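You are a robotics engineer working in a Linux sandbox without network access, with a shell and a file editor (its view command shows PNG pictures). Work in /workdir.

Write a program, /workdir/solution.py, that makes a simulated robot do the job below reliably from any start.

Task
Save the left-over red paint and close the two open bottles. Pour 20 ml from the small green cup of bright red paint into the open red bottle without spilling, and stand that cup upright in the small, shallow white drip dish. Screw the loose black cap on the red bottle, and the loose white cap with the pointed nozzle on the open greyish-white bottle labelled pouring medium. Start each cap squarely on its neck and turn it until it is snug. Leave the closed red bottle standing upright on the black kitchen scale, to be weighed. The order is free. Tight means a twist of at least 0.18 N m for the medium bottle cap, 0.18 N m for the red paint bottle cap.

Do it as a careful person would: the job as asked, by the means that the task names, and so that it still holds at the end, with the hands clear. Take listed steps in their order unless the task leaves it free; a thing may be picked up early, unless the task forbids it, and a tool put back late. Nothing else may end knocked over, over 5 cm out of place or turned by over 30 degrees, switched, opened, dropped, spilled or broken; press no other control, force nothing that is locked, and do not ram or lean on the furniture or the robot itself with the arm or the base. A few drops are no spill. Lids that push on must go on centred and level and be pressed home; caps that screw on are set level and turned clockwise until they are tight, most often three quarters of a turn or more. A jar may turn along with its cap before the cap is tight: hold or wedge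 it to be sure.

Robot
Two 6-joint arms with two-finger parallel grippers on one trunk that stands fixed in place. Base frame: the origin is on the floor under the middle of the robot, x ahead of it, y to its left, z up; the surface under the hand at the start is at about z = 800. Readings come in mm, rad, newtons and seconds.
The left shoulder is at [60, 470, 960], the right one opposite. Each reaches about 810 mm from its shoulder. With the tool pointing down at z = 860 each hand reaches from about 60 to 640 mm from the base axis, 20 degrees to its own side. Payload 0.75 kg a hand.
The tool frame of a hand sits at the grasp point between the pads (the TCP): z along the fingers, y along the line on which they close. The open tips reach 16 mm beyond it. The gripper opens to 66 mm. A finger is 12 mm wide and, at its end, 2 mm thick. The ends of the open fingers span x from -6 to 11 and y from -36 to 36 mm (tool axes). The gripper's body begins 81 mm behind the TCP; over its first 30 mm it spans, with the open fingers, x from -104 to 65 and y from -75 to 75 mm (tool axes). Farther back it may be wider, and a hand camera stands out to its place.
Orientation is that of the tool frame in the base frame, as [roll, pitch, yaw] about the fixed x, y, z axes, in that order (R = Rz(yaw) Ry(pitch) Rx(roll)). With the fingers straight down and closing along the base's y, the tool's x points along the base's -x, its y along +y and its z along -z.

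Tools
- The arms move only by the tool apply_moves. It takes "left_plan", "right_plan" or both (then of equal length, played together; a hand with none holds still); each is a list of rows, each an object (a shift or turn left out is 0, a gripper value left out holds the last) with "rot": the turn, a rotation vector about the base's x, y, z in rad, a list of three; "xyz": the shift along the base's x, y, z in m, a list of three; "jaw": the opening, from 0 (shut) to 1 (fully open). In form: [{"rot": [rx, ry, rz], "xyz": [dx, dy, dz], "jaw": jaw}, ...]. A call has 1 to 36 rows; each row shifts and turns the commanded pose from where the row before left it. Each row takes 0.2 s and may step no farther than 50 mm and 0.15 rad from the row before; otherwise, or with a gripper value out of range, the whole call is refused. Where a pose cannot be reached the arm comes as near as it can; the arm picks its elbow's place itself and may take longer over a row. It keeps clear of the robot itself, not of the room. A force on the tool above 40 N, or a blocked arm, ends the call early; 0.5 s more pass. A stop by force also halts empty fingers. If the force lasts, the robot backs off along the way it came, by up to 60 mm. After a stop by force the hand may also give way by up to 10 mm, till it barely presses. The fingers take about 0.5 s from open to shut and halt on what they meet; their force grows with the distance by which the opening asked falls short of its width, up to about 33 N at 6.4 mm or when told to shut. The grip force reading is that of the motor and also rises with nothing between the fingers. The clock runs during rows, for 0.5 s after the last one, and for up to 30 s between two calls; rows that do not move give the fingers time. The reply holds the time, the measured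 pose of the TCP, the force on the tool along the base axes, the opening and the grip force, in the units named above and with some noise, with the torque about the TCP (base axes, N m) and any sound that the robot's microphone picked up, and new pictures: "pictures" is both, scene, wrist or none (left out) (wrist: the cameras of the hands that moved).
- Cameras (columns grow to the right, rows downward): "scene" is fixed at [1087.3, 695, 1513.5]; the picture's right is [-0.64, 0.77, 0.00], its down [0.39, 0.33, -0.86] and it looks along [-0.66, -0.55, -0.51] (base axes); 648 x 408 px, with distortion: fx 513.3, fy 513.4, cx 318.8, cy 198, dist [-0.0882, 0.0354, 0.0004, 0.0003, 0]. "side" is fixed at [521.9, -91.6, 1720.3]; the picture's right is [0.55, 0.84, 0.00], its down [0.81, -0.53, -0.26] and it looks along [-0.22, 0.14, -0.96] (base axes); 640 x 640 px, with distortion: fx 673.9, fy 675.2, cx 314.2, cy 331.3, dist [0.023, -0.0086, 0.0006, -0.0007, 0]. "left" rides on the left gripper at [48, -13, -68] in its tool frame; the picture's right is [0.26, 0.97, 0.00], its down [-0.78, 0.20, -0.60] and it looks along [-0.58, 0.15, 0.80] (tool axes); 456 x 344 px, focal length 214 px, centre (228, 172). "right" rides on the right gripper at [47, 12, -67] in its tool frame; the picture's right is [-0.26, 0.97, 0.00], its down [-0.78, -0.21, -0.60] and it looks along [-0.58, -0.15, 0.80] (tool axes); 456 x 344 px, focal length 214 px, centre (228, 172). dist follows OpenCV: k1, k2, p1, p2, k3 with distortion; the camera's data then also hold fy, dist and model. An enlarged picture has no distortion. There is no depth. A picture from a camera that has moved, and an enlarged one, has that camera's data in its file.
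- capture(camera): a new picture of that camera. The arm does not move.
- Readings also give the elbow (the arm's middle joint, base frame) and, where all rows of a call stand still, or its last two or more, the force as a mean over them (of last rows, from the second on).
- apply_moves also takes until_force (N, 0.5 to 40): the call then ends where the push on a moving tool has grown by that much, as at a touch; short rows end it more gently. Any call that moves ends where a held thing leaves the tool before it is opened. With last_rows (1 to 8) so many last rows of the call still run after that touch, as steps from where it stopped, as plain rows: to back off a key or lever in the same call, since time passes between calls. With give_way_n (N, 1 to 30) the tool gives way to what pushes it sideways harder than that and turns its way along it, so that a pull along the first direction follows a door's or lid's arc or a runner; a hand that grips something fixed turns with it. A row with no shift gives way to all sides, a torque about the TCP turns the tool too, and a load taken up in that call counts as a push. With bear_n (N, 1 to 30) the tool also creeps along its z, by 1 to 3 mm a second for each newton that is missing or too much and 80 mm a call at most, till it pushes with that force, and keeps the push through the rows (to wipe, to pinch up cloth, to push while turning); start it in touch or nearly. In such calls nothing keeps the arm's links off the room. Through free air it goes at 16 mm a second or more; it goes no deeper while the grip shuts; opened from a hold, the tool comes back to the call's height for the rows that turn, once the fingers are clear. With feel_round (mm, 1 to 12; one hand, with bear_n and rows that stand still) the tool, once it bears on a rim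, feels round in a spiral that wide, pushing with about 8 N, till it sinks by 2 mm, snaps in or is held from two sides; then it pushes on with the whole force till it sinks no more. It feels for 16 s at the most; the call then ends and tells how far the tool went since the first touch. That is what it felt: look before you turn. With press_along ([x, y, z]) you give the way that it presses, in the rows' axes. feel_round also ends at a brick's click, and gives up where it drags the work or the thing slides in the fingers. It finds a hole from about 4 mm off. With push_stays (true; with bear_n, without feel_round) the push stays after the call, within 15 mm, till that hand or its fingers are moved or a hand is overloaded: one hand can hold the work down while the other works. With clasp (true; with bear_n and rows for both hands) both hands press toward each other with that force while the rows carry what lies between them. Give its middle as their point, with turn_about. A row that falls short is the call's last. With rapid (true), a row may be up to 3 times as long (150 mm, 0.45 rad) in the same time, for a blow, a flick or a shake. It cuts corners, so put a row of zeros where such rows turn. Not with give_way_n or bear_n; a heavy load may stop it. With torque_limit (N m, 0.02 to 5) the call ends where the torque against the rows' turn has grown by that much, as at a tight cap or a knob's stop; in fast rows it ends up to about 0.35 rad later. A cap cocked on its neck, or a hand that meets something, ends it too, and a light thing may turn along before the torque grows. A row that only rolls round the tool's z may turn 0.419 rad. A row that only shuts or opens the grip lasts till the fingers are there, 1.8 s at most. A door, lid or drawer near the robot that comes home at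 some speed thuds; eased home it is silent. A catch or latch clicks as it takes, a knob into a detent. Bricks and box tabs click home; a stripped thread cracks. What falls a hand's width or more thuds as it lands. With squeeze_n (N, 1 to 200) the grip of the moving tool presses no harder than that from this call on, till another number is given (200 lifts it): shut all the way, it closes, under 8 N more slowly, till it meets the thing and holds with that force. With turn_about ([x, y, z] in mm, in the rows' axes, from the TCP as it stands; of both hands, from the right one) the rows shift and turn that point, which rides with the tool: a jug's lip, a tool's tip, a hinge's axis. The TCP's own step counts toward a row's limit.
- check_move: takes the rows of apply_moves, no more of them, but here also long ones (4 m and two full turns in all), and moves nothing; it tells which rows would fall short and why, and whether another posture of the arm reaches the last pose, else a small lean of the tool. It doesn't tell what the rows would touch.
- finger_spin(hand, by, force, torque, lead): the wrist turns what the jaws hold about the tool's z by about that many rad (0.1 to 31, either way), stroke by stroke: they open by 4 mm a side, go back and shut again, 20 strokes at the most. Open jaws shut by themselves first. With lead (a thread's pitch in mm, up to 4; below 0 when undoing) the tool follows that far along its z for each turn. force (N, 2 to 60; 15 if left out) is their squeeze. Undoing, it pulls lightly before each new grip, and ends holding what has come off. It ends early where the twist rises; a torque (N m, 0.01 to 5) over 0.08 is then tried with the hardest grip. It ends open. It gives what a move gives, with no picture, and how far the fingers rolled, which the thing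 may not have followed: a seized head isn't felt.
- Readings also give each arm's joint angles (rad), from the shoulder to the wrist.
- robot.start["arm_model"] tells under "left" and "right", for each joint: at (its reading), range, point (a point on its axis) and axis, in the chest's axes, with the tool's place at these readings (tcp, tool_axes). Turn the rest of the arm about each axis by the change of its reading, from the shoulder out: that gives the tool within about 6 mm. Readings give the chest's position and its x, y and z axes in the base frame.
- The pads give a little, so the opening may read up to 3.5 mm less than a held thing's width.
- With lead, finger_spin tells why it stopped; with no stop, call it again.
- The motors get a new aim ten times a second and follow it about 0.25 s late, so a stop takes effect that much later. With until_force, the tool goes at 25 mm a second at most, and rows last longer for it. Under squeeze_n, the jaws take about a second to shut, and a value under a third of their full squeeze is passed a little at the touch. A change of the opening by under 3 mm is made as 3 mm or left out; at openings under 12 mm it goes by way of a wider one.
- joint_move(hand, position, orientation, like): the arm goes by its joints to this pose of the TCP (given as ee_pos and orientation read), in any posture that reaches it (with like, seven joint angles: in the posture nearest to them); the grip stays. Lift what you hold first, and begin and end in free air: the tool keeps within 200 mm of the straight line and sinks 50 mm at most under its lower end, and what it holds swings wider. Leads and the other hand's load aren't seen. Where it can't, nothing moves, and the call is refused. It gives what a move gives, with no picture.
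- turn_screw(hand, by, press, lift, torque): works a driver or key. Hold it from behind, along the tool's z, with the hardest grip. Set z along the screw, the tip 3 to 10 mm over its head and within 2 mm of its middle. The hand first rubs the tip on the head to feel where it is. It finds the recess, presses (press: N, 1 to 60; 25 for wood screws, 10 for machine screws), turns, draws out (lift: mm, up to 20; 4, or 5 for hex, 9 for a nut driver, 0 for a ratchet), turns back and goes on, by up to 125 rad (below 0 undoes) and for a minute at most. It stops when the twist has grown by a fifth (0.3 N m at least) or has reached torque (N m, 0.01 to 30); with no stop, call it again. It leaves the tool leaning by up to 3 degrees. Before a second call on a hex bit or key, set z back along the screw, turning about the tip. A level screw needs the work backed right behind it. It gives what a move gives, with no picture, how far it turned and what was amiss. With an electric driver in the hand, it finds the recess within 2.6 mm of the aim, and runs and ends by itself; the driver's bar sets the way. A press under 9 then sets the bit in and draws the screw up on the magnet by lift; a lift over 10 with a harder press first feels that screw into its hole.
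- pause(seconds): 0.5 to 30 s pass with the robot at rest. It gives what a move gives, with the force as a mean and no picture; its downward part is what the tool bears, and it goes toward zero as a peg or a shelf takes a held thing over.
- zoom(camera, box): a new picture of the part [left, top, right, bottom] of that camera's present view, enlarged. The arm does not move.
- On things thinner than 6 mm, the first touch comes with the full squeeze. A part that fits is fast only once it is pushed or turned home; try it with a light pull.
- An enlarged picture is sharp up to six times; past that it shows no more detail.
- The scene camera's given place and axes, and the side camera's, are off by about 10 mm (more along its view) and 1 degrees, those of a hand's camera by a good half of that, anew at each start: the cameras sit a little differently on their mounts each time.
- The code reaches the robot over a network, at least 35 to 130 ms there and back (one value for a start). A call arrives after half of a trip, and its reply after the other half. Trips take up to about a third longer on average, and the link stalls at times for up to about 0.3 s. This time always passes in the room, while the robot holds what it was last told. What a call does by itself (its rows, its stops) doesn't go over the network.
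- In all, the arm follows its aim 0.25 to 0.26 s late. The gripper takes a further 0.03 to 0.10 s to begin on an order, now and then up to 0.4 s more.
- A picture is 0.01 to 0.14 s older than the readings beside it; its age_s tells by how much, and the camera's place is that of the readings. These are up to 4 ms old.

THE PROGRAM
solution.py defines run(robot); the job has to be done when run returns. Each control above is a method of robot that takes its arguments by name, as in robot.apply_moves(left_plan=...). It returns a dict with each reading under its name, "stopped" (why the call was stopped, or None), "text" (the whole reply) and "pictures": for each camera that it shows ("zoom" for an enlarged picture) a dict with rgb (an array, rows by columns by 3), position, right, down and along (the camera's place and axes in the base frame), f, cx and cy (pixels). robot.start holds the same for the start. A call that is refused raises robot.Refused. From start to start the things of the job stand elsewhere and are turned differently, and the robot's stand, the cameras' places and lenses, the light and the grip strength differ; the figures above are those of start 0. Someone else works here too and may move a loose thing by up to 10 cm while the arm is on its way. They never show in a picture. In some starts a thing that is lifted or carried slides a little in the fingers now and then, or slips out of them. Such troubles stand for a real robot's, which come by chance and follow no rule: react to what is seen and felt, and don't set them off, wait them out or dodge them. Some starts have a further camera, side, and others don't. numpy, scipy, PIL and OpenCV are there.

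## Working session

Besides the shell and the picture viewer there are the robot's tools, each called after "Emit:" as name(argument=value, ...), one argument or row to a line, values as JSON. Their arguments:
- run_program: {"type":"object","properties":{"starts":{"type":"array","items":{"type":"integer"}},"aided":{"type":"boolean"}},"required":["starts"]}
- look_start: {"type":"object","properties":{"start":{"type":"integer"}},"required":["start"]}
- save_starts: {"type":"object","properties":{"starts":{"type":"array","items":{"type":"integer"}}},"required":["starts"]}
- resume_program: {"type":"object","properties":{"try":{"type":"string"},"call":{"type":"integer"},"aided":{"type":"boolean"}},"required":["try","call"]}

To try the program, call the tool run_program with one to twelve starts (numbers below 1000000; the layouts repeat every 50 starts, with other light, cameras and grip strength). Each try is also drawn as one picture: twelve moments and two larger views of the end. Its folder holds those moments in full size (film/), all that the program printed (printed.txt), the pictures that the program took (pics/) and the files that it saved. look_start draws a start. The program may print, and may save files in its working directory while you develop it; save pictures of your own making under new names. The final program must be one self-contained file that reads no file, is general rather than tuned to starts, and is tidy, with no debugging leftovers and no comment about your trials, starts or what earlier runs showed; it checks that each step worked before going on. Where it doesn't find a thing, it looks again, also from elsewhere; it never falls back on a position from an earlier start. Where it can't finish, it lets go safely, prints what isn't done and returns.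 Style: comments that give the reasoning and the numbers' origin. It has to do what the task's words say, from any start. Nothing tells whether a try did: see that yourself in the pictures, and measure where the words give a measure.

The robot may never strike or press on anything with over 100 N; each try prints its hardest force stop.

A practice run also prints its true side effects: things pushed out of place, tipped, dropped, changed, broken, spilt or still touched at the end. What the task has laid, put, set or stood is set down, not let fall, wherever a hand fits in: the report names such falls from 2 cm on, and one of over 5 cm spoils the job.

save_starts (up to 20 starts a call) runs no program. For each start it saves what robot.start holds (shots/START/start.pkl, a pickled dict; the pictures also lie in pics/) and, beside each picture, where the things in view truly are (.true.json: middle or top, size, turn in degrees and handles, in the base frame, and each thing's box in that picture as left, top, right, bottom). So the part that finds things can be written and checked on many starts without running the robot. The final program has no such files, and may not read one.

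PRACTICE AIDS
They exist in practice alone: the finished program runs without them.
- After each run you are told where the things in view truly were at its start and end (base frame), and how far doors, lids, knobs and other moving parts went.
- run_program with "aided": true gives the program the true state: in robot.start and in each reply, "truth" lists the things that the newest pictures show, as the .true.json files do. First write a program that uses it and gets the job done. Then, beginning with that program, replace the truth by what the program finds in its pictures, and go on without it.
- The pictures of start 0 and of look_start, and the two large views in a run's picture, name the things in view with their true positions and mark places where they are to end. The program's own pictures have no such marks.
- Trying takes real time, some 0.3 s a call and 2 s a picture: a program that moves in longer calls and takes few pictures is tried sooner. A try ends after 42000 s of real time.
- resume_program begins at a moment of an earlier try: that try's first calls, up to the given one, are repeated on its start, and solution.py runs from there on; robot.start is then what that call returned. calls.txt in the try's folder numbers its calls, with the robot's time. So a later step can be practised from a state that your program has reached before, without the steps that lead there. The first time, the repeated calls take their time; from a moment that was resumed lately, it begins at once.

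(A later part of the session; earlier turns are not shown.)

```bash
cd /workdir; cat dev/src/80_job.py
```

```text
# ---------------------------------------------------------------- handling things

class Hands:
    """Takes, carries and sets down things, and checks each of these steps."""

    def __init__(self, robot):
        self.link = Link(robot)
        self.arms = {name: Arm(self.link, name) for name in ("left", "right")}
        self.eyes = Eyes(self.link, self.arms)
        self.world = World(self.eyes)
        self.planner = None

    def travel(self, arm, goal):
        for q in Room(self.world, arm).route(goal):
            arm.swing(q)

    def park(self, arm):
        if abs(arm.parking - arm.joints).max() > 0.15:
            self.travel(arm, arm.parking)
            arm.reset(arm.parking)

    def look_closer(self):
        """Pictures from the free hands, high over the table."""
        views = []
        for arm in self.arms.values():
            if not arm.load:
                for q in survey_joints(arm):
                    self.travel(arm, q)
                    views.append(self.eyes.look(arm))
                self.park(arm)
        return views

    def look_around(self):
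        """The first time, this calibrates the cameras and the arms."""
        self.world.find_all(self.eyes.overview() if self.eyes.ready else self.eyes.survey(), self.look_closer)
        self.planner = self.planner or Planner(self.world)

    def make_reachable(self, thing, *plans):
        """For a thing at which no plan(pose) has a stance: brings it elsewhere, or a bottle out of its way."""
        for plan in plans:
            stopover = self.planner.stopover(thing, plan)
            if stopover:
                return self.bring(thing, *stopover, direct=True)
        move = self.planner.out_of_the_way(thing)
        if not move:
            raise Trouble(f"no hand can get at the {thing.name} as it stands")
        self.bring(*move, direct=True)

    def grasp(self, thing, plan, squeeze=None):
        """Closes a hand on a thing in the stance that plan(pose) chooses, and returns that arm."""
        for _ in range(5):
            stance = plan(thing.pose)
            for arm in self.planner.free_arms():
                if not stance or arm is not stance.arm:
                    self.park(arm)
            if not stance:
                self.make_reachable(thing, plan)
                continue
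            arm, back = stance.arm, drawn_back(thing, stance.grip)
            arm.jaws(OPEN)
            self.travel(arm, stance.joints)
            arm.settle(thing.pose * back, within=3)
            if self.world.refresh(arm):
                continue
            if not arm.cal.local.any():  # from the side, the hand's picture can't be matched to the table
                self.world.line_up(thing, arm)
            elif self.world.measure(thing, arm):
                continue
            # The fingertips are lined up just before they pass the thing, and again at the grip.
            arm.go(thing.pose * back.shifted(back.axis * 15), 50, within=1, height=2)
            arm.go(thing.pose * stance.grip, 50, within=1, height=1.2)
            arm.load, thing.home = thing, thing.home or thing.pose
            arm.jaws(0, squeeze or thing.squeeze)
            # The pads give up to 3.5 mm, and a paper cup some more.
            width = 2 * np.interp(stance.grip.at(PAD)[2], thing.shape.heights, thing.shape.radii.mean(1))
            if not -8 < arm.gap - width < 4:
                raise Trouble(f"the fingers closed to {arm.gap:.0f} mm on the {width:.0f} mm wide {thing.name}")
            # Closing has drawn the thing, or the soft arm, to the middle between the fingers.
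            thing.carrier, thing.held, thing.width = arm, arm.pose.inverse() * thing.pose, arm.gap
            thing.held.p[1] -= thing.held.at(UP * stance.grip.at(PAD)[2])[1]
            return arm
        raise Trouble(f"the {thing.name} can't be gripped")

    def take(self, thing, plan):
        arm = self.grasp(thing, plan)
        arm.go(arm.pose.shifted(UP * HOVER), 40, within=3)
        self.check_hold(arm)
        return arm

    @staticmethod
    def check_hold(arm):
        if arm.gap < arm.load.width - 6:
            raise Trouble(f"the {arm.load.name} has slipped out of the fingers")

    def carry(self, arm, goal):
        thing = arm.load
        way = Room(self.world, arm, [thing]).carry(thing, thing.held.inverse(), arm.pose, arm.joints, goal)
        if way is None:
            raise Trouble(f"there is no free way for the {thing.name}")
        for pose in way:
            arm.go(pose, 90, within=4)
            self.check_hold(arm)

    def delivery(self, arm, place, yaws=AROUND):
        thing = arm.load
        return Room(self.world, arm, [thing]).delivery(thing, thing.held.inverse(), arm.pose, arm.joints, place, yaws)

    def put(self, arm, place, yaws=AROUND, support=None):
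        """Stands the carried thing at a place, which is in the support's frame if there is one."""
        def target():
            return support.pose.at(place) if support else place
        thing = arm.load
        for _ in range(6):
            stance = self.delivery(arm, target(), yaws)
            if not stance:
                raise Trouble(f"the {thing.name} can't be set down there as it is held")
            self.carry(arm, stance.pose.shifted(UP * HOVER))
            if self.world.refresh(arm) or self.world.measure_held(thing, arm):
                continue
            if support and support.round:
                self.world.measure(support, arm)
            goal, grip = Pose(target(), stance.pose.R), thing.held.inverse()
            # Lined up closely above the dish's rim; inside it only roughly, as a jerk could lift the cup out.
            for height, within in ((13, 1), (5, 2.5)):
                arm.go(goal.shifted(UP * height) * grip, 25, within=within, height=2 * within, point=thing.held.p)
            for _ in range(3):
                arm.line(goal.shifted(-UP * 1.5) * grip, 15)
                if thing.pose.p[2] < goal.p[2] + 1:
                    break
            self.check_hold(arm)
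            # What has met something on its way down stays high, or has turned between the fingers.
            self.world.measure_held(thing, arm)
            if thing.upright and thing.pose.p[2] < goal.p[2] + 4:
                return self.release(arm)
            arm.line(arm.pose.shifted(UP * HOVER), 30)
        raise Trouble(f"the {thing.name} doesn't come to stand where it should")

    def release(self, arm):
        """Opens the hand on a standing thing, draws it back and parks it."""
        thing = arm.load
        if thing.carrier is arm:
            thing.rest, thing.carrier = self.world.stood(thing), None
        arm.jaws(OPEN)
        arm.load = None
        back = thing.pose * drawn_back(thing, thing.pose.inverse() * arm.pose)
        # At the end of its reach the arm has to draw in as well.
        ways = [back.shifted(-inward * heading(bearing(back.p - arm.kin.shoulder))) for inward in (0, 8, 20)]
        arm.line(next((way for way in ways if arm.straight(arm.pose, way, 60, arm.joints)), back), 60)
        self.park(arm)

    def bring(self, thing, place, yaws=AROUND, support=None, direct=False):
        """Moves a thing to a place, by way of another unless direct, and sees that it stands there."""
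        def target():
            return support.pose.at(place) if support else place

        def plan(pose):
            stance = self.planner.transfer(thing, pose, target(), yaws)
            if direct and not stance:
                raise Trouble(f"no hand can move the {thing.name}")
            return stance
        if thing.carrier and not self.delivery(thing.carrier, target(), yaws):
            self.set_aside(thing.carrier)
        self.put(thing.carrier or self.take(thing, plan), place, yaws, support)
        self.check_standing(thing)

    def check_standing(self, thing):
        """Where the fixed cameras don't show a thing standing as it was left, a hand looks from above."""
        try:
            self.world.measure(thing)
        except Trouble:
            stance = cheapest(cheapest(Room(self.world, arm, [thing]).grips(thing, thing.pose, TILTS[:5]))
                              for arm in self.planner.free_arms())
            if not stance:
                raise
            self.travel(stance.arm, stance.joints)
            self.eyes.look(stance.arm)
            self.world.measure(thing, stance.arm)
            self.park(stance.arm)

    def set_aside(self, arm):
        for place in self.planner.spots(arm.load)[::2]:
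            if self.delivery(arm, place):
                return self.put(arm, place)
        raise Trouble(f"there is no room to set the {arm.load.name} down")

    def let_go(self):
        """Leaves both hands empty and parked, whatever they were doing; the higher hand goes first.
        What is in the air is set down, not dropped."""
        for arm in sorted(self.arms.values(), key=lambda arm: -arm.pose.p[2]):
            thing = arm.load
            if (thing and thing.carrier is arm and arm.gap > thing.width - 6
                    and thing.pose.p[2] > self.world.on_surface(thing.pose.p, thing)[2] + 4):
                self.set_aside(arm)
            elif thing:
                self.release(arm)
            self.park(arm)


# ---------------------------------------------------------------- the job

ML = 20
DENSITY = 1.33  # g/ml, from weighing known volumes of this paint on the scale
TIGHT = 0.3  # N m: the 0.18 asked, and a margin for the running friction that the stop counts in
# A cap drops this far (mm) over its neck to the thread, and goes down by so much more till it is tight.
DROP, THREAD = 9.4, 4.0


class Job(Hands):
    def __init__(self, robot):
        super().__init__(robot)
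        self.scale, self.cup, self.dish, self.red, self.medium = map(
            self.world.things.get, ("scale", "cup", "dish", "red bottle", "medium bottle"))
        self.caps = {self.red: self.world.things["black cap"], self.medium: self.world.things["white cap"]}
        self.tare = None  # the scale's reading before any paint was poured
        self.tilted = 22  # how far the cup has been emptied (degrees); filled to 1 cm below its rim it runs at 24

    def steps(self):
        return [("find the things", self.look_around),
                ("pour 20 ml into the red bottle", self.pour),
                ("stand the cup in the dish", self.cup_to_dish),
                ("close the red bottle", partial(self.close, self.red)),
                ("stand the red bottle on the scale", self.red_to_scale),
                ("close the medium bottle", partial(self.close, self.medium)),
                ("put the medium bottle back", self.medium_home),
                ("see that all is still in place", self.last_look)]

    def red_to_scale(self):
        if norm(self.red.pose.p - self.scale.pose.at(PAN)) > 30:
            self.bring(self.red, PAN, support=self.scale)

    def cup_to_dish(self):
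        if not self.world.cup_in_dish():
            self.bring(self.cup, UP * DISH_FLOOR, support=self.dish)
        if not self.world.cup_in_dish():
            raise Trouble("the cup doesn't stand squarely in the dish")

    def medium_home(self):
        """It was only moved to be worked on, so it goes back where it stood, facing as it did."""
        home = self.medium.home
        off = self.medium.pose.minus(home)
        if norm(off[:3]) > 30 or norm(off[3:]) > 0.35:
            places = home.p + np.array(list(product((0, -15, 15), (0, -15, 15), [0])))
            for place in self.planner.free(self.medium, places, home.p, 8)[:1]:
                self.bring(self.medium, place, bearing(home.R[:, 0]) + np.array([0, -0.12, 0.12]))

    def last_look(self):
        self.look_around()
        self.cup_to_dish()
        self.red_to_scale()

    # -------- pouring

    def weigh(self, cameras):
        """The scale's reading or None, from the first of the cameras that shows it; that one moves to the front."""
        for name in list(cameras):
            view = self.eyes.close_up(name, self.scale.pose.at(DISPLAY), 45)
            grams = view and read_display(view, self.scale.pose)
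            if grams is not None:
                cameras.sort(key=lambda camera: camera != name)
                return grams
        return None

    def tip(self, arm, pouring, start, end, rate):
        """Tilts the cup from start to end (degrees) at a rate (degrees a second)."""
        tilts = start + (end - start) * arm.eased(abs(end - start) / (0.2 * rate))
        path = arm.kin.trace([pouring.cup(degrees) * self.cup.held.inverse() for degrees in tilts], arm.joints)
        if path is None:
            raise Trouble("the arm can't tilt the cup so far")
        arm.follow(path, rest=0)

    def pour(self):
        """The bottle stands on the scale, so that the scale tells how much has gone in."""
        def poured():
            for _ in range(3):
                grams = self.weigh(cameras)
                if grams is not None:
                    self.tare = grams if self.tare is None else self.tare
                    return (grams - self.tare) / DENSITY
            raise Trouble("no camera can read the scale")
        self.red_to_scale()
        arm = self.take(self.cup, self.planner.pour_grip)
        for _ in range(4):
            room = Room(self.world, arm, [self.cup])
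            best = self.planner.pouring(room, self.cup.held.inverse(), arm.pose, arm.joints)
            if not best:
                raise Trouble("the cup can't be brought to the bottle as it is held")
            _, pouring, path = best
            self.carry(arm, pouring.ready())
            if not self.world.refresh(arm):
                break
        if norm(self.red.pose.p - self.scale.pose.at(PAN)) > 50:
            raise Trouble("the red bottle no longer stands on the scale's pan")
        watcher = self.planner.free_arms()[0]
        cameras = [watcher.name, *self.eyes.fixed]
        watcher.jaws(OPEN)
        for lookout in self.planner.lookouts(watcher, arm, path):
            self.travel(watcher, lookout)
            self.eyes.look(watcher)
            if self.weigh(cameras[:1]) is not None:
                break
        for doses in count():
            ml = poured()  # this reading is sure, since the cup is too far off to touch the bottle
            if ml > ML - 2:
                print(f"{ml:.1f} ml poured")
                return self.park(watcher)
            if doses == 3:
                raise Trouble(f"only {ml:.0f} ml have arrived in the bottle")
            self.world.measure(self.red, arm, watcher)
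            self.world.measure_held(self.cup, arm, watcher)
            arm.go(pouring.cup(0) * self.cup.held.inverse(), 30, within=2)
            self.dose(arm, pouring, poured, ml)
            arm.line(pouring.ready() * self.cup.held.inverse(), 30)

    def dose(self, arm, pouring, poured, first):
        """Tilts in steps till paint runs; what has run out at that tilt then tells the tilt for the
        rest. No step is under 6 degrees, because the thick paint stalls at the lip after smaller ones."""
        tilt, ml = 0, first
        self.tilted -= 4  # the cup may sit a little differently than the last time
        try:
            while ml < ML - 2:
                if self.tilted >= Pouring.TILT[-1]:
                    raise Trouble(f"the cup is empty after {ml:.0f} ml")
                self.tilted = max(self.tilted + 6, pouring.tilt_for(self.tilted, ML - ml) if ml > first + 1.5 else 0)
                self.tip(arm, pouring, tilt, self.tilted, 8)
                tilt = self.tilted
                arm.settle(pouring.cup(tilt) * self.cup.held.inverse(), 2, self.cup.held.at(Pouring.LIP), tries=2)
                self.check_hold(arm)
                readings = [poured()]
                while readings[-1] < ML and (len(readings) < 3 or readings[-1] > readings[-3] + 0.5):
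                    self.link.call("pause", seconds=0.7)
                    readings.append(poured())
                ml = max(readings[-2:])
        finally:
            # Tilted back a little, the cup stays over the mouth till the last drops have fallen.
            self.tip(arm, pouring, tilt, max(tilt - 15, 0), 20)
            self.link.call("pause", seconds=3)
            self.tip(arm, pouring, max(tilt - 15, 0), 0, 12)

    # -------- closing

    def close(self, bottle):
        """One hand holds the bottle on the table, since it would turn along, and the other screws."""
        cap = self.caps[bottle]
        for _ in range(4):
            works = self.planner.work_places(bottle, cap)
            _, place, holder, turner, fetch = works[0]
            if cap.joined or fetch(cap.pose):
                break
            self.make_reachable(cap, *[work.fetch for work in works])
        if place is not None:
            self.bring(bottle, place)
        self.grasp(bottle, partial(self.planner.side_hold, holder, bottle), 28)
        holder.line(holder.pose.shifted(-UP * 3), 15)  # the soft arm would let the bottle float
        if cap.joined:
            self.over_cap(bottle, cap, turner)
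        else:
            self.take(cap, partial(self.planner.cap_grip, turner, cap, [], []))
            self.start_cap(bottle, cap, turner)
        self.tighten(bottle, cap, turner)
        self.release(turner)
        self.release(holder)
        self.check_standing(bottle)

    def start_cap(self, bottle, cap, turner):
        """Sets the cap squarely on the neck and gives it half a turn; from then on it is part of the bottle."""
        def sunk():
            return (bottle.pose.at(UP * bottle.shape.height) - cap.pose.p)[2]
        for _ in range(3):
            # The hand stops short, where its camera still sees the mouth beyond the cap.
            top = self.planner.on_neck(turner, cap, bottle.pose.at(UP * bottle.shape.height))
            self.carry(turner, top.shifted(UP * 25 - top.R[:, 0] * 25) * cap.held)
            self.eyes.look(turner)
            self.world.measure_held(cap, turner)
            if cap.held.axis @ -UP < np.cos(0.08) or norm(cap.held.p[:2]) > 4:
                raise Trouble(f"the {cap.name} sits askew in the fingers")
            self.world.measure(bottle, turner)
            top = top.shifted(bottle.pose.at(UP * bottle.shape.height) - (top * cap.held).p)
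            for height in (12, 4):
                turner.go(top.shifted(UP * height), 25, within=0.9, height=2.5, point=cap.held.p, tries=3)
            turner.line(top.shifted(-UP * 3), 10)
            self.check_hold(turner)
            turner.jaws(0)
            turner.bear(6)
            if sunk() < DROP - 4:  # with under a millimetre of play, it can catch on the rim
                turner.bear(6, feel_round=4)
            if sunk() > DROP - 4:
                # A cap that is on straight runs freely for well over half a turn; a cocked one jams.
                start = turner.rolled
                if not self.screw(turner, 2.5):
                    bottle.put_on(cap, bottle.shape.height - DROP - THREAD)
                    turner.load = bottle
                    return
                turner.bear(2, start - turner.rolled - 0.1)
            turner.relax()
            turner.line(top.shifted(UP * 20), 20)
        raise Trouble(f"the {cap.name} won't go on squarely")

    def over_cap(self, bottle, cap, turner):
        """Brings the open hand round a cap that is already on its neck."""
        top = self.planner.on_neck(turner, cap, bottle.pose.at(UP * (bottle.shape.height - cap.shape.height + 2)))
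        above = turner.kin.inverse(top.shifted(UP * (cap.shape.height + 10)))
        if above is None:
            raise Trouble(f"the {cap.name} is out of reach")
        turner.jaws(OPEN)
        self.travel(turner, above)
        turner.load = bottle
        turner.go(top, 40, height=1.5)

    @staticmethod
    def screw(turner, angle):
        """Turns a cap clockwise under a light push, which follows the thread down; says whether its
        twist reached TIGHT."""
        stopped = turner.bear(5, angle, torque_limit=TIGHT)
        if stopped and "torque grew" not in stopped:
            raise Trouble(f"the {turner.name} arm was {stopped}")
        return bool(stopped)

    def tighten(self, bottle, cap, turner):
        """Turns stroke by stroke. A cap that binds in the fingers can feign a stop, so each stop is tried
        with a fresh grip and a slow stroke; as that begins without twist, it also feels all of it."""
        stopped = False
        for _ in range(7):
            turner.jaws(0)
            if abs(turner.gap - 2 * cap.shape.radius) > 4:
                raise Trouble(f"the fingers don't hold the {cap.name}")
            start, trial = turner.rolled, stopped
            stopped = self.screw(turner, 1.8 if trial else min(3.5, STROKE - start))
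            tight = trial and stopped and turner.rolled < start + 0.3  # the wrist and the pads give less than that
            turner.relax()
            if tight:
                return
            turner.jaws(2 * cap.shape.radius + 14)
            turner.play([turner.command - turner.roll(STROKE + turner.rolled)])
            # The fingertips must stay above the cap's edge, or they would grip the bottle's shoulder.
            foot = bottle.pose.at(UP * (bottle.shape.height - cap.shape.height + 1))
            turner.settle(self.planner.on_neck(turner, cap, foot), within=2.5)
        raise Trouble(f"the {cap.name} turns and turns without getting tight")


def run(robot):
    """Whatever goes wrong in a step, the robot sets down what it holds, looks at everything anew and
    takes the step up from how things stand then; after five such tries in a row it gives up."""
    job = Job(robot)
    steps, failures = job.steps(), 0
    while steps and failures < 5:
        name, step = steps[0]
        try:
            if failures:
                job.let_go()
                job.look_around()
            step()
            steps, failures = steps[1:], 0
        except Exception as trouble:
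            print(f"Trying to {name}: {trouble}")
            failures += 1
    if steps:
        try:
            job.let_go()
        except Exception as trouble:
            print(f"Keeping hold rather than dropping anything: {trouble}")
        print("Not done: " + "; ".join(name for name, _ in steps))
```

```bash
cd /workdir; cat dev/src/60_find.py dev/src/65_scale.py dev/src/55_things.py
```

```text
# ---------------------------------------------------------------- finding things

def edge_field(view):
    """Edge strengths (0 to 1) as vectors at twice the edges' angles, so that clutter cancels out."""
    if not hasattr(view, "edges"):
        scale = view.f / max(view.pose.p[2] - TABLE_Z, 150)  # pixels a mm, roughly
        blur = max(0.7, 0.6 * scale)
        tones = np.log(cv2.GaussianBlur(view.rgb.astype(np.float32), None, blur) + 20)
        gy, gx = np.gradient(tones * (2.5 * blur / np.sqrt(3)), axis=(0, 1))
        xx, yy, xy = (gx * gx).sum(2), (gy * gy).sum(2), (gx * gy).sum(2)
        step = np.sqrt(xx + yy) + 1e-4
        field = np.stack([xx - yy, 2 * xy], -1) / (step * (step + 0.06))[..., None]
        view.edges = cv2.GaussianBlur(field.astype(np.float32), None, scale)
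    return view.edges


def edge_scores(shape, pose, shifts, views, hidden=None):
    """For each shift of a shape, how well the pictures' edges run along its outline, and how much
    of the outline is in sight (1 for each picture that shows all of it)."""
    total, sight = np.zeros(len(shifts)), np.zeros(len(shifts))
    for view in views:
        if not view.inside(view.pixels(pose.at(shape.mesh[[0, -1], ::18]) + shifts[::37, None, None])).any():
            continue
        points, vectors = shape.outline(pose.inverse().at(view.pose.p))
        points, vectors = (a[::len(a) // 60 + 1] for a in (pose.at(points), vectors @ pose.R.T))
        tangent = view.pixels(points + vectors) - view.pixels(points)
        weight, angle = norm(tangent) / norm(tangent).sum(), 2 * np.arctan2(tangent[:, 1], tangent[:, 0])
        if hidden:
            weight[hidden(points, view)] = 0
        pixels = view.pixels(points + shifts[:, None])
        inside = view.inside(pixels)
        along = -(sample(edge_field(view), pixels) * np.c_[np.cos(angle), np.sin(angle)]).sum(-1)
        total += along * inside @ weight
        sight += inside @ weight
    return total, sight


def tone_share(thing, pose, views, hidden):
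    """The share of a thing's visible part that has one of its kinds of colour."""
    points = pose.at((thing.shape.mesh[::len(thing.shape.mesh) // 10 + 1, ::6] * [0.75, 0.75, 0.9]).reshape(-1, 3))
    hits = []
    for view in views:
        seen = points[~hidden(points, view)]
        if len(seen):
            rgb = sample(view.rgb, view.pixels(seen)) / view.white + 0.02
            r, g, b = rgb.T
            # The red paint has five times as much red as green or blue, the pink ones about twice.
            kinds = {"red": r > 2.8 * np.maximum(g, b), "green": (g > 1.25 * r) & (g > b), "dark": rgb.max(1) < 0.45,
                     "pale": (rgb.mean(1) > 0.45) & (rgb.min(1) > 0.75 * rgb.max(1))}
            hits += list(np.any([kinds[tone] for tone in thing.tones], 0))
    return np.mean(hits) if hits else 0.0


# The part of the table that the hands can reach, as two corners; nearer by is the dark gap to the robot.
REACH = (230, -500), (830, 500)


class World:
    """Where the things are, kept up to date from pictures."""

    # Likeness runs from about 0.25 to 0.7 for a thing that is there. The best match among all the
    # clutter stays under 0.22, and that at any one empty place under 0.17. Between the black fingers,
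    # and before the robot's dark trunk, far less of an outline shows.
    FOUND, STILL_THERE, HELD = 0.24, 0.19, 0.09
    # The cup's white rim scores over 0.5 when its spout is placed rightly, and 0.41 at most otherwise.
    CUP = 0.45

    def __init__(self, eyes):
        self.eyes = eyes
        self.things = {thing.name: thing for thing in job_things()}
        self.scale, self.cup, self.dish = map(self.things.get, ("scale", "cup", "dish"))

    def others(self, *but):
        return [thing for thing in self.things.values() if thing not in but and thing.pose is not None]

    def hider(self, thing):
        def hidden(points, view):
            eye, out = view.pose.p, ~view.inside(view.pixels(points))
            for body in view.postures + self.others(thing, self.scale):
                if not out.all():
                    out[~out] = body.hides(points[~out], eye)
            return out
        return hidden

    def on_surface(self, places, thing=None):
        """The places, put at the height of the table, the scale or, for the cup, the dish's floor."""
        scale, dish, places = self.scale, self.dish, np.array(places, float)
        places[..., 2] = TABLE_Z + scale.shape.height - 1
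        above = scale.pose is not None and scale.shape.depth(scale.pose.inverse().at(places)) > 0
        places[..., 2] = TABLE_Z + scale.shape.height * above
        if thing is self.cup and dish.pose:
            places[..., 2] += DISH_FLOOR * (norm((places - dish.pose.p)[..., :2]) < 7)
        return places

    def stood(self, thing):
        """A thing's pose, set upright on what is under it."""
        return Pose(self.on_surface(thing.pose.p, thing), rot_z(bearing(thing.pose.R[:, 0])))

    def cup_off_dish(self):
        return norm((self.cup.pose.p - self.dish.pose.p)[:2]) if self.dish.pose and not self.cup.carrier else np.inf

    def cup_in_dish(self):
        """The dish leaves the cup 4 mm of play; a cup that rests on its rim is farther off, or leans."""
        return self.cup_off_dish() < 7 and self.cup.upright

    def clutter(self):
        """The other cups, the canvas and the tools begin some 10 cm beyond the scale. They aren't told
        apart: all there counts as taken up to a cup's height, save round the things of the job."""
        if not self.scale.pose:
            return np.zeros((0, 3))
        x, y = np.meshgrid(self.scale.pose.p[0] + np.arange(220, 400, 25), np.arange(-500, 500, 25))
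        points = np.stack([x, y, 0 * x + TABLE_Z + 55], -1).reshape(-1, 3)
        standing = [thing.rest.p for thing in self.others()]
        return points[norm((points[:, None] - standing)[..., :2]).min(1) > 80]

    def likeness(self, thing, pose, views):
        """How much the pictures look as if the thing had that pose, and how much of it is in sight."""
        hidden = self.hider(thing)
        (total,), (sight,) = edge_scores(thing.shape, pose, np.zeros((1, 3)), views, hidden)
        return total / (sight + 0.3) * min(1, tone_share(thing, pose, views, hidden) / 0.7), sight

    def search(self, thing, views, low, high):
        """Looks for a standing thing between two corners; says whether it was found."""
        steps = np.arange(-48.0, 49, 4)
        shifts = np.stack(np.meshgrid(steps, steps, [0], indexing="ij"), -1).reshape(-1, 3)
        known, thing.pose = thing.pose, None
        # Another place has to look clearly more like it than the one where it was last seen.
        rival = self.likeness(thing, known, views)[0] + 0.08 if known else 0
        # The scale's outline only matches within a few degrees; most likely it stands square.
        for yaws in [[0], np.radians(np.arange(-87, 90, 6))][:1 + (thing is self.scale)]:
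            peaks = []
            for x, y, yaw in product(np.arange(low[0] + 50, high[0], 100), np.arange(low[1] + 50, high[1], 100), yaws):
                middle = np.array([x, y, TABLE_Z])
                places = self.on_surface(middle + shifts, thing)
                total, sight = edge_scores(thing.shape, Pose(middle, rot_z(yaw)), places - middle, views)
                score = (total / (sight + 1)).reshape(len(steps), -1)
                peaks += [(score.flat[k], Pose(places[k], rot_z(yaw)))
                          for k in np.flatnonzero(score == maximum_filter(score, 9))]
            poses = [pose for _, pose in sorted(peaks, key=lambda peak: -peak[0])[:12] if self.room_for(thing, pose)]
            poses = sorted(poses, key=lambda pose: -self.likeness(thing, pose, views)[0])[:2]
            if thing.round and known:
                poses = [Pose(pose.p, known.R) for pose in poses]
            poses = [self.fit(thing, pose, views) for pose in poses]
            for score, pose in by_cost((-self.likeness(thing, pose, views)[0], pose) for pose in poses):
                if -score > self.FOUND and (-score > rival or not self.differ(pose, known)):
                    thing.pose = pose
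                    return True
        thing.pose = known
        return False

    def room_for(self, thing, pose):
        """Two things can't stand in one place, save the cup in the dish and whatever is on the scale."""
        return thing is self.scale or pose.p[0] > REACH[0][0] and all(
            norm((pose.p - other.pose.p)[:2]) > 0.6 * (thing.shape.radius + other.shape.radius)
            for other in self.others(thing, self.scale) if {thing, other} != {self.cup, self.dish})

    def fit(self, thing, guess, views):
        """The pose of a standing thing, refined by up to 6 mm."""
        def fitted(pose, spread):
            return fit_outline(thing.shape, pose, views, spread, self.hider(thing))[0]

        def likeness(pose):
            return self.likeness(thing, pose, views)[0]
        give = bool(thing.carrier)  # a hand that holds it on the table may still make it lean
        spread = [3, 3, 0.7 * give, 0.01 * give, 0.01 * give, 0 if thing.round else 6 / thing.shape.radius]
        best = fitted(guess, spread)
        if thing is self.cup and likeness(best) < 1.15 * self.CUP:
            # Its spout may point elsewhere; or one edge of its foot is on the dish's rim, 7 mm higher.
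            ways = np.radians(range(0, 360, 40))
            best = max((fitted(best * Pose([0, 0, 0], rot_z(way)), spread) for way in ways), key=likeness)
            leans = (guess * Pose(UP * 4 - 5 * heading(way), turn(0.2 * heading(way + np.pi / 2))) for way in ways)
            leaning = max((fitted(lean, [3, 3, 1.5, 0.05, 0.05, 0.1]) for lean in leans), key=likeness)
            best = leaning if likeness(leaning) > 1.15 * likeness(best) else best
        return best

    def find_all(self, views, look_closer):
        """Finds every thing that isn't where it was. look_closer() gives pictures from elsewhere."""
        def found():
            return (thing.pose and self.likeness(thing, thing.pose, views)[0] > self.FOUND
                    or self.search(thing, views, *REACH))
        for thing in self.things.values():
            if self.in_the_open(thing) and not found():
                views = views + look_closer()
                if not found():
                    raise Trouble(f"the {thing.name} is not seen standing anywhere in reach")

    def in_the_open(self, thing):
        """Not in a hand, not screwed on a bottle, and not covered by the cup."""
        return not (thing.carrier or thing.joined or thing is self.dish and self.cup_off_dish() < 20)

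    @staticmethod
    def differ(a, b):
        """Whether two poses are so far apart that a plan made for one doesn't hold for the other."""
        return norm(a.p - b.p) > 10 or norm(a.minus(b)[3:]) > 0.2

    def refresh(self, arm):
        """Checks with a hand's camera and the fixed ones that nothing has been moved, and follows what
        has. Says whether anything had."""
        views = [self.eyes.look(arm)] + [self.eyes.take(name) for name in self.eyes.fixed]
        moved = False
        for thing in filter(self.in_the_open, self.things.values()):
            before = thing.pose
            likeness, sight = self.likeness(thing, before, views)
            if sight > 0.5 and likeness < self.FOUND and self.search(thing, views, before.p - 150, before.p + 150):
                moved |= self.differ(thing.pose, before)
        return moved

    def close_up(self, thing, camera):
        half = thing.shape.height / 2
        return self.eyes.close_up(camera, thing.pose.at(UP * half), np.hypot(half, thing.shape.radius) + 12)

    def close_ups(self, thing, arms):
        cameras = [arm.name for arm in arms] + list(self.eyes.fixed)
        return list(filter(None, (self.close_up(thing, camera) for camera in cameras)))

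    def line_up(self, thing, arm):
        """Where a hand's camera sees no table, a standing thing serves as its landmark instead. That
        only tells the hand's error across the line of sight, which is the one that fingers can't afford."""
        view = self.close_up(thing, arm.name)
        seen, strength = fit_outline(thing.shape, thing.pose, [view] if view else [], [4, 4, 0, 0, 0, 0],
                                     self.hider(thing))
        if strength < 0.25:  # it is 0.4 to 0.6 for a bottle that is there
            raise Trouble(f"the {thing.name} is not seen before the {arm.name} hand")
        sight = thing.pose.at(UP * thing.shape.height / 2) - view.pose.p
        across = unit(np.cross(UP, sight))
        view.pose = view.pose.shifted(across * (across @ (thing.pose.p - seen.p)))
        sureness = np.r_[across, np.cross(sight, across)] / 0.5  # an outline is good to half a millimetre
        arm.cal.anchor(view, np.outer(sureness, sureness))

    def measure(self, thing, *arms):
        """Refines a standing thing's pose from close-ups. Says whether that changed it much."""
        views, before = self.close_ups(thing, arms), thing.pose
        pose = self.fit(thing, self.stood(thing), views)
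        if self.likeness(thing, pose, views)[0] < (self.CUP if thing is self.cup else self.STILL_THERE):
            raise Trouble(f"the {thing.name} is not seen standing where it should")
        thing.pose = pose
        return self.differ(pose, before)

    def measure_held(self, thing, *arms):
        """Refines how a thing lies in the fingers: nearly as gripped, or slid down and turned between
        them. Says whether that changed its pose much."""
        views, guess, hidden = self.close_ups(thing, arms), thing.pose, self.hider(thing)
        tool, twist = thing.carrier.pose, 0 if thing.round else 1
        across, slid = unit(np.cross(tool.R[:, 1], guess.axis)), []
        shifts = np.array([a * across + b * guess.axis for a in np.arange(-8, 9, 2) for b in np.arange(-6, 7, 1.5)])
        # Each step of the turn moves the thing's far end by 3.5 mm, about what the outline can be off and still score.
        for drop, angle in product((0, 12, 24), np.arange(-8, 9) * 3.5 / max(thing.shape.height, 45)):
            pose = guess.shifted(-drop * guess.axis).turned_about(tool.at(PAD), turn(tool.R[:, 1] * angle))
            total, sight = edge_scores(thing.shape, pose, shifts, views, hidden)
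            score = total / (sight + 0.3)
            slid.append((-score.max(), pose.shifted(shifts[score.argmax()])))
        near = fit_outline(thing.shape, guess, views, [1.2, 1.2, 1.2, 0.025, 0.025, 0.025 * twist], hidden)[0]
        far = fit_outline(thing.shape, cheapest(slid)[1], views, [1.5, 1.5, 1.5, 0.04, 0.04, 0.1 * twist], hidden)[0]
        likeness = [self.likeness(thing, each, views)[0] for each in (near, far)]
        if max(likeness) < self.HELD:
            raise Trouble(f"the {thing.name} is not seen between the fingers")
        thing.pose = far if likeness[1] > 1.15 * likeness[0] else near
        return self.differ(thing.pose, guess)


# ---------------------------------------------------------------- the scale's display

# Places on the scale, from the middle of its foot; the display (60 x 24 mm) is at the robot's end.
DISPLAY, PAN = np.array([-88.0, 0, 18]), np.array([18.0, 0, 18])

# The display's figures 0 to 9, each 11 x 14.4 mm, as ink (0 to 9) in 7 x 9 cells.
FIGURES = """
    0389840 0168500 0489840 0489850 0004870 1888882 0279840 4888885 0589850 0489840
    1873692 2879500 3963792 3973693 0018880 2952221 1884692 2444594 2961594 2973792
    3940294 2329500 2410493 2310394 0076780 2940000 3930110 0000770 3940394 4930295
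    4930196 0029500 0001782 0014781 0481780 3978860 5947740 0004920 1784781 4930296
    4930196 0029500 0017940 0039840 1830780 3863694 5974793 0018600 0587861 1985896
    4930196 0029500 0288300 0001495 6833883 0000197 5930295 0059200 4930296 0266396
    2950394 0029500 1882000 4620196 7888998 3510296 3930295 0088000 5920197 1310394
    0785881 2459743 5976663 3985794 0000780 3975793 1884792 0197000 3973694 1985881
    0168720 3766674 4777774 0378740 0000560 0378730 0268730 0174000 0378740 0378620"""


def read_display(view, scale):
    """The grams that a picture shows on the scale with that pose, or None. With the bottle on it they
    have three figures; asking for all three keeps a partly hidden number from being misread."""
    def standard(cells):
        return unit(cells - cells.mean(-1, keepdims=True) + 1e-6)
    # The display and its surroundings, 5 values a mm and upright as seen from the robot.
    right, down = np.meshgrid(np.arange(-34, 34, 0.2), np.arange(-18, 16, 0.2))
    pixels = view.pixels(scale.at(np.stack([-down, -right, 0 * right], -1) + DISPLAY))
    grey = sample(view.rgb.astype(np.float32).mean(2), pixels)
    # Ink is what is darker than its surroundings and under 5 mm wide, which holds under a glare too.
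    ink = cv2.morphologyEx(cv2.GaussianBlur(grey, None, 1.5), cv2.MORPH_BLACKHAT, np.ones((25, 25)))
    cells = cv2.blur(ink, (8, 8))
    figures = np.array([list(word) for word in FIGURES.split()], float).reshape(9, 10, 7).swapaxes(0, 1)
    figures = standard(figures.reshape(10, 63))
    shifts = np.array(list(product(np.arange(-4.8, 5, 0.4), repeat=2)))  # for the errors of the poses
    grid = np.stack(np.meshgrid((np.arange(7) + 0.5) * 11 / 7, (np.arange(9) + 0.5) * 1.6), -1).reshape(63, 2)
    corners = np.array([(7.4 + 11 * k, 6.8) for k in range(3)])  # the number and its "g" are centred together
    match = standard(sample(cells, 5 * (shifts[:, None, None] + corners[:, None] + grid))) @ figures.T
    best = match[match.max(2).sum(1).argmax()]
    second, first = np.sort(best)[:, -2:].T
    if first.min() < 0.82 or (first - second).min() < 0.02:  # the right figure scores over 0.9 in a sharp picture
        return None
    return int(best.argmax(1) @ [100, 10, 1])


def bottle_shape(radius, shoulder, neck, collar, height):
    """A round shoulder leads from the body to the neck, whose wall is 1.5 mm thick."""
    arc = np.linspace(0, 1.25, 5)
    dome = zip(radius - (radius - neck) * (1 - np.cos(arc)) / (1 - np.cos(arc[-1])),
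               shoulder + (collar - shoulder) * np.sin(arc) / np.sin(arc[-1]))
    return Shape([(radius - 2, 0), (radius, 3), *dome, (neck, height), (neck - 1.5, height)], [7, 8])


def cup_shape():
    """A paper cone with a pinched spout along x and a rolled rim 2 mm thick."""
    rim = np.array([33.8, 32.1, 29.9, 27.6, 25.5, 24.7, 25.5, 26.3, 26.7, 26.9, 27.0, 27.1,
                    27.1, 27.1, 27.2, 27.2, 27.1, 27.0, 26.9, 26.8, 26.7, 26.6, 26.5, 26.4,
                    26.1, 25.4, 24.5, 23.3, 22.0, 20.4, 18.7, 18.7, 20.7, 23.0, 26.3, 30.6])
    wall = [(22.1 + 5 * z / 52 + (rim - 26.7) * (z / 52) ** 1.3, z) for z in (0, 13, 26, 39, 52)]
    return Shape(wall + [(rim + 2.1, 52.6), (rim + 2.1, 53.4), (rim, 53.6)], [6, 7])


def slab_shape(length, width, corner, height):
    """A plate with rounded corners on a recessed foot, its length along x."""
    arc = np.linspace(0, np.pi / 2, 30)
    x, y = length / 2 - corner * (1 - np.cos(arc)), width / 2 - corner * (1 - np.sin(arc))
    x = np.r_[np.full(30, x[0]), x, np.linspace(x[-1], 0, 30)]
    y = np.r_[np.linspace(0, y[0], 30), y, np.full(30, y[-1])]
    radii = np.interp(np.arccos(abs(np.cos(Shape.ANGLES))), np.arctan2(y, x), np.hypot(x, y))
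    return Shape([(radii - 14, 0), (radii, height - 4), (radii, height)], [2])


class Thing:
    """Something on the table: its shape, the kinds of colour that it shows, how high above its foot
    the fingertips go to grip it and with what force (N), and its pose once that is known."""

    def __init__(self, name, shape, tones, grip=None, squeeze=None):
        self.name, self.shape, self.tones, self.grip, self.squeeze = name, shape, tones, grip, squeeze
        self.rest, self.home = None, None  # its pose when standing, and where the robot first took it from
        # The arm that holds it, its pose in that tool's frame and the opening with which it was gripped.
        self.carrier, self.held, self.width = None, None, None
        self.joined = False  # a cap that is on its bottle

    @property
    def pose(self):
        return self.carrier.pose * self.held if self.carrier else self.rest

    @pose.setter
    def pose(self, pose):
        if self.carrier:
            self.held = self.carrier.pose.inverse() * pose
        else:
            self.rest = pose

    @property
    def round(self):
        return np.ptp(self.shape.radii, axis=1).max() < 0.1

    @property
    def upright(self):
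        """To within twice what the pictures can tell."""
        return self.pose.axis[2] > np.cos(0.08)

    def put_on(self, cap, level):
        """Makes a cap part of this bottle, its foot at that level. A neck that served as a grip is
        covered then, and the cap serves instead."""
        if self.grip > level - 5:
            self.grip = level + cap.grip
        self.shape = self.shape.topped(cap.shape, level)
        cap.rest, cap.carrier, cap.joined = None, None, True

    def hides(self, points, eye):
        local = self.pose.inverse()
        return self.shape.hides(local.at(points), local.at(eye))


DISH_FLOOR = 4.0  # how far the cup stands above the table in the dish


def job_things():
    """The most striking come first. All sizes were measured on calibrated close-ups, in mm. The
    medium's body leaves only 3 mm a side between the open fingers, so it is taken by the neck;
    the paper cup is taken as lightly as will carry it."""
    return [
        Thing("scale", slab_shape(220, 170, 22, 18), ["dark"]),
        Thing("red bottle", bottle_shape(26.4, 117, 14.85, 138, 149.4), ["red", "dark"], 100, 28),
        Thing("cup", cup_shape(), ["red", "green"], 17, 8),
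        Thing("black cap", Shape([(17.9, 0), (17.9, 15.4), (17.4, 15.9)], [2]), ["dark", "red"], 4, 15),
        Thing("medium bottle", bottle_shape(30.0, 121, 15.6, 144, 160), ["pale"], 146.5, 25),
        Thing("white cap", Shape([(18.7, 0), (18.7, 14.8), (18.1, 15.4), (7.7, 15.4), (4.2, 28.4), (2.4, 47.6)],
                                 [2, 3, 5]), ["pale"], 4, 15),
        Thing("dish", Shape([(26.6, 0), (27.7, 11), (26.4, 11)], [1]), ["pale"]),
    ]
```

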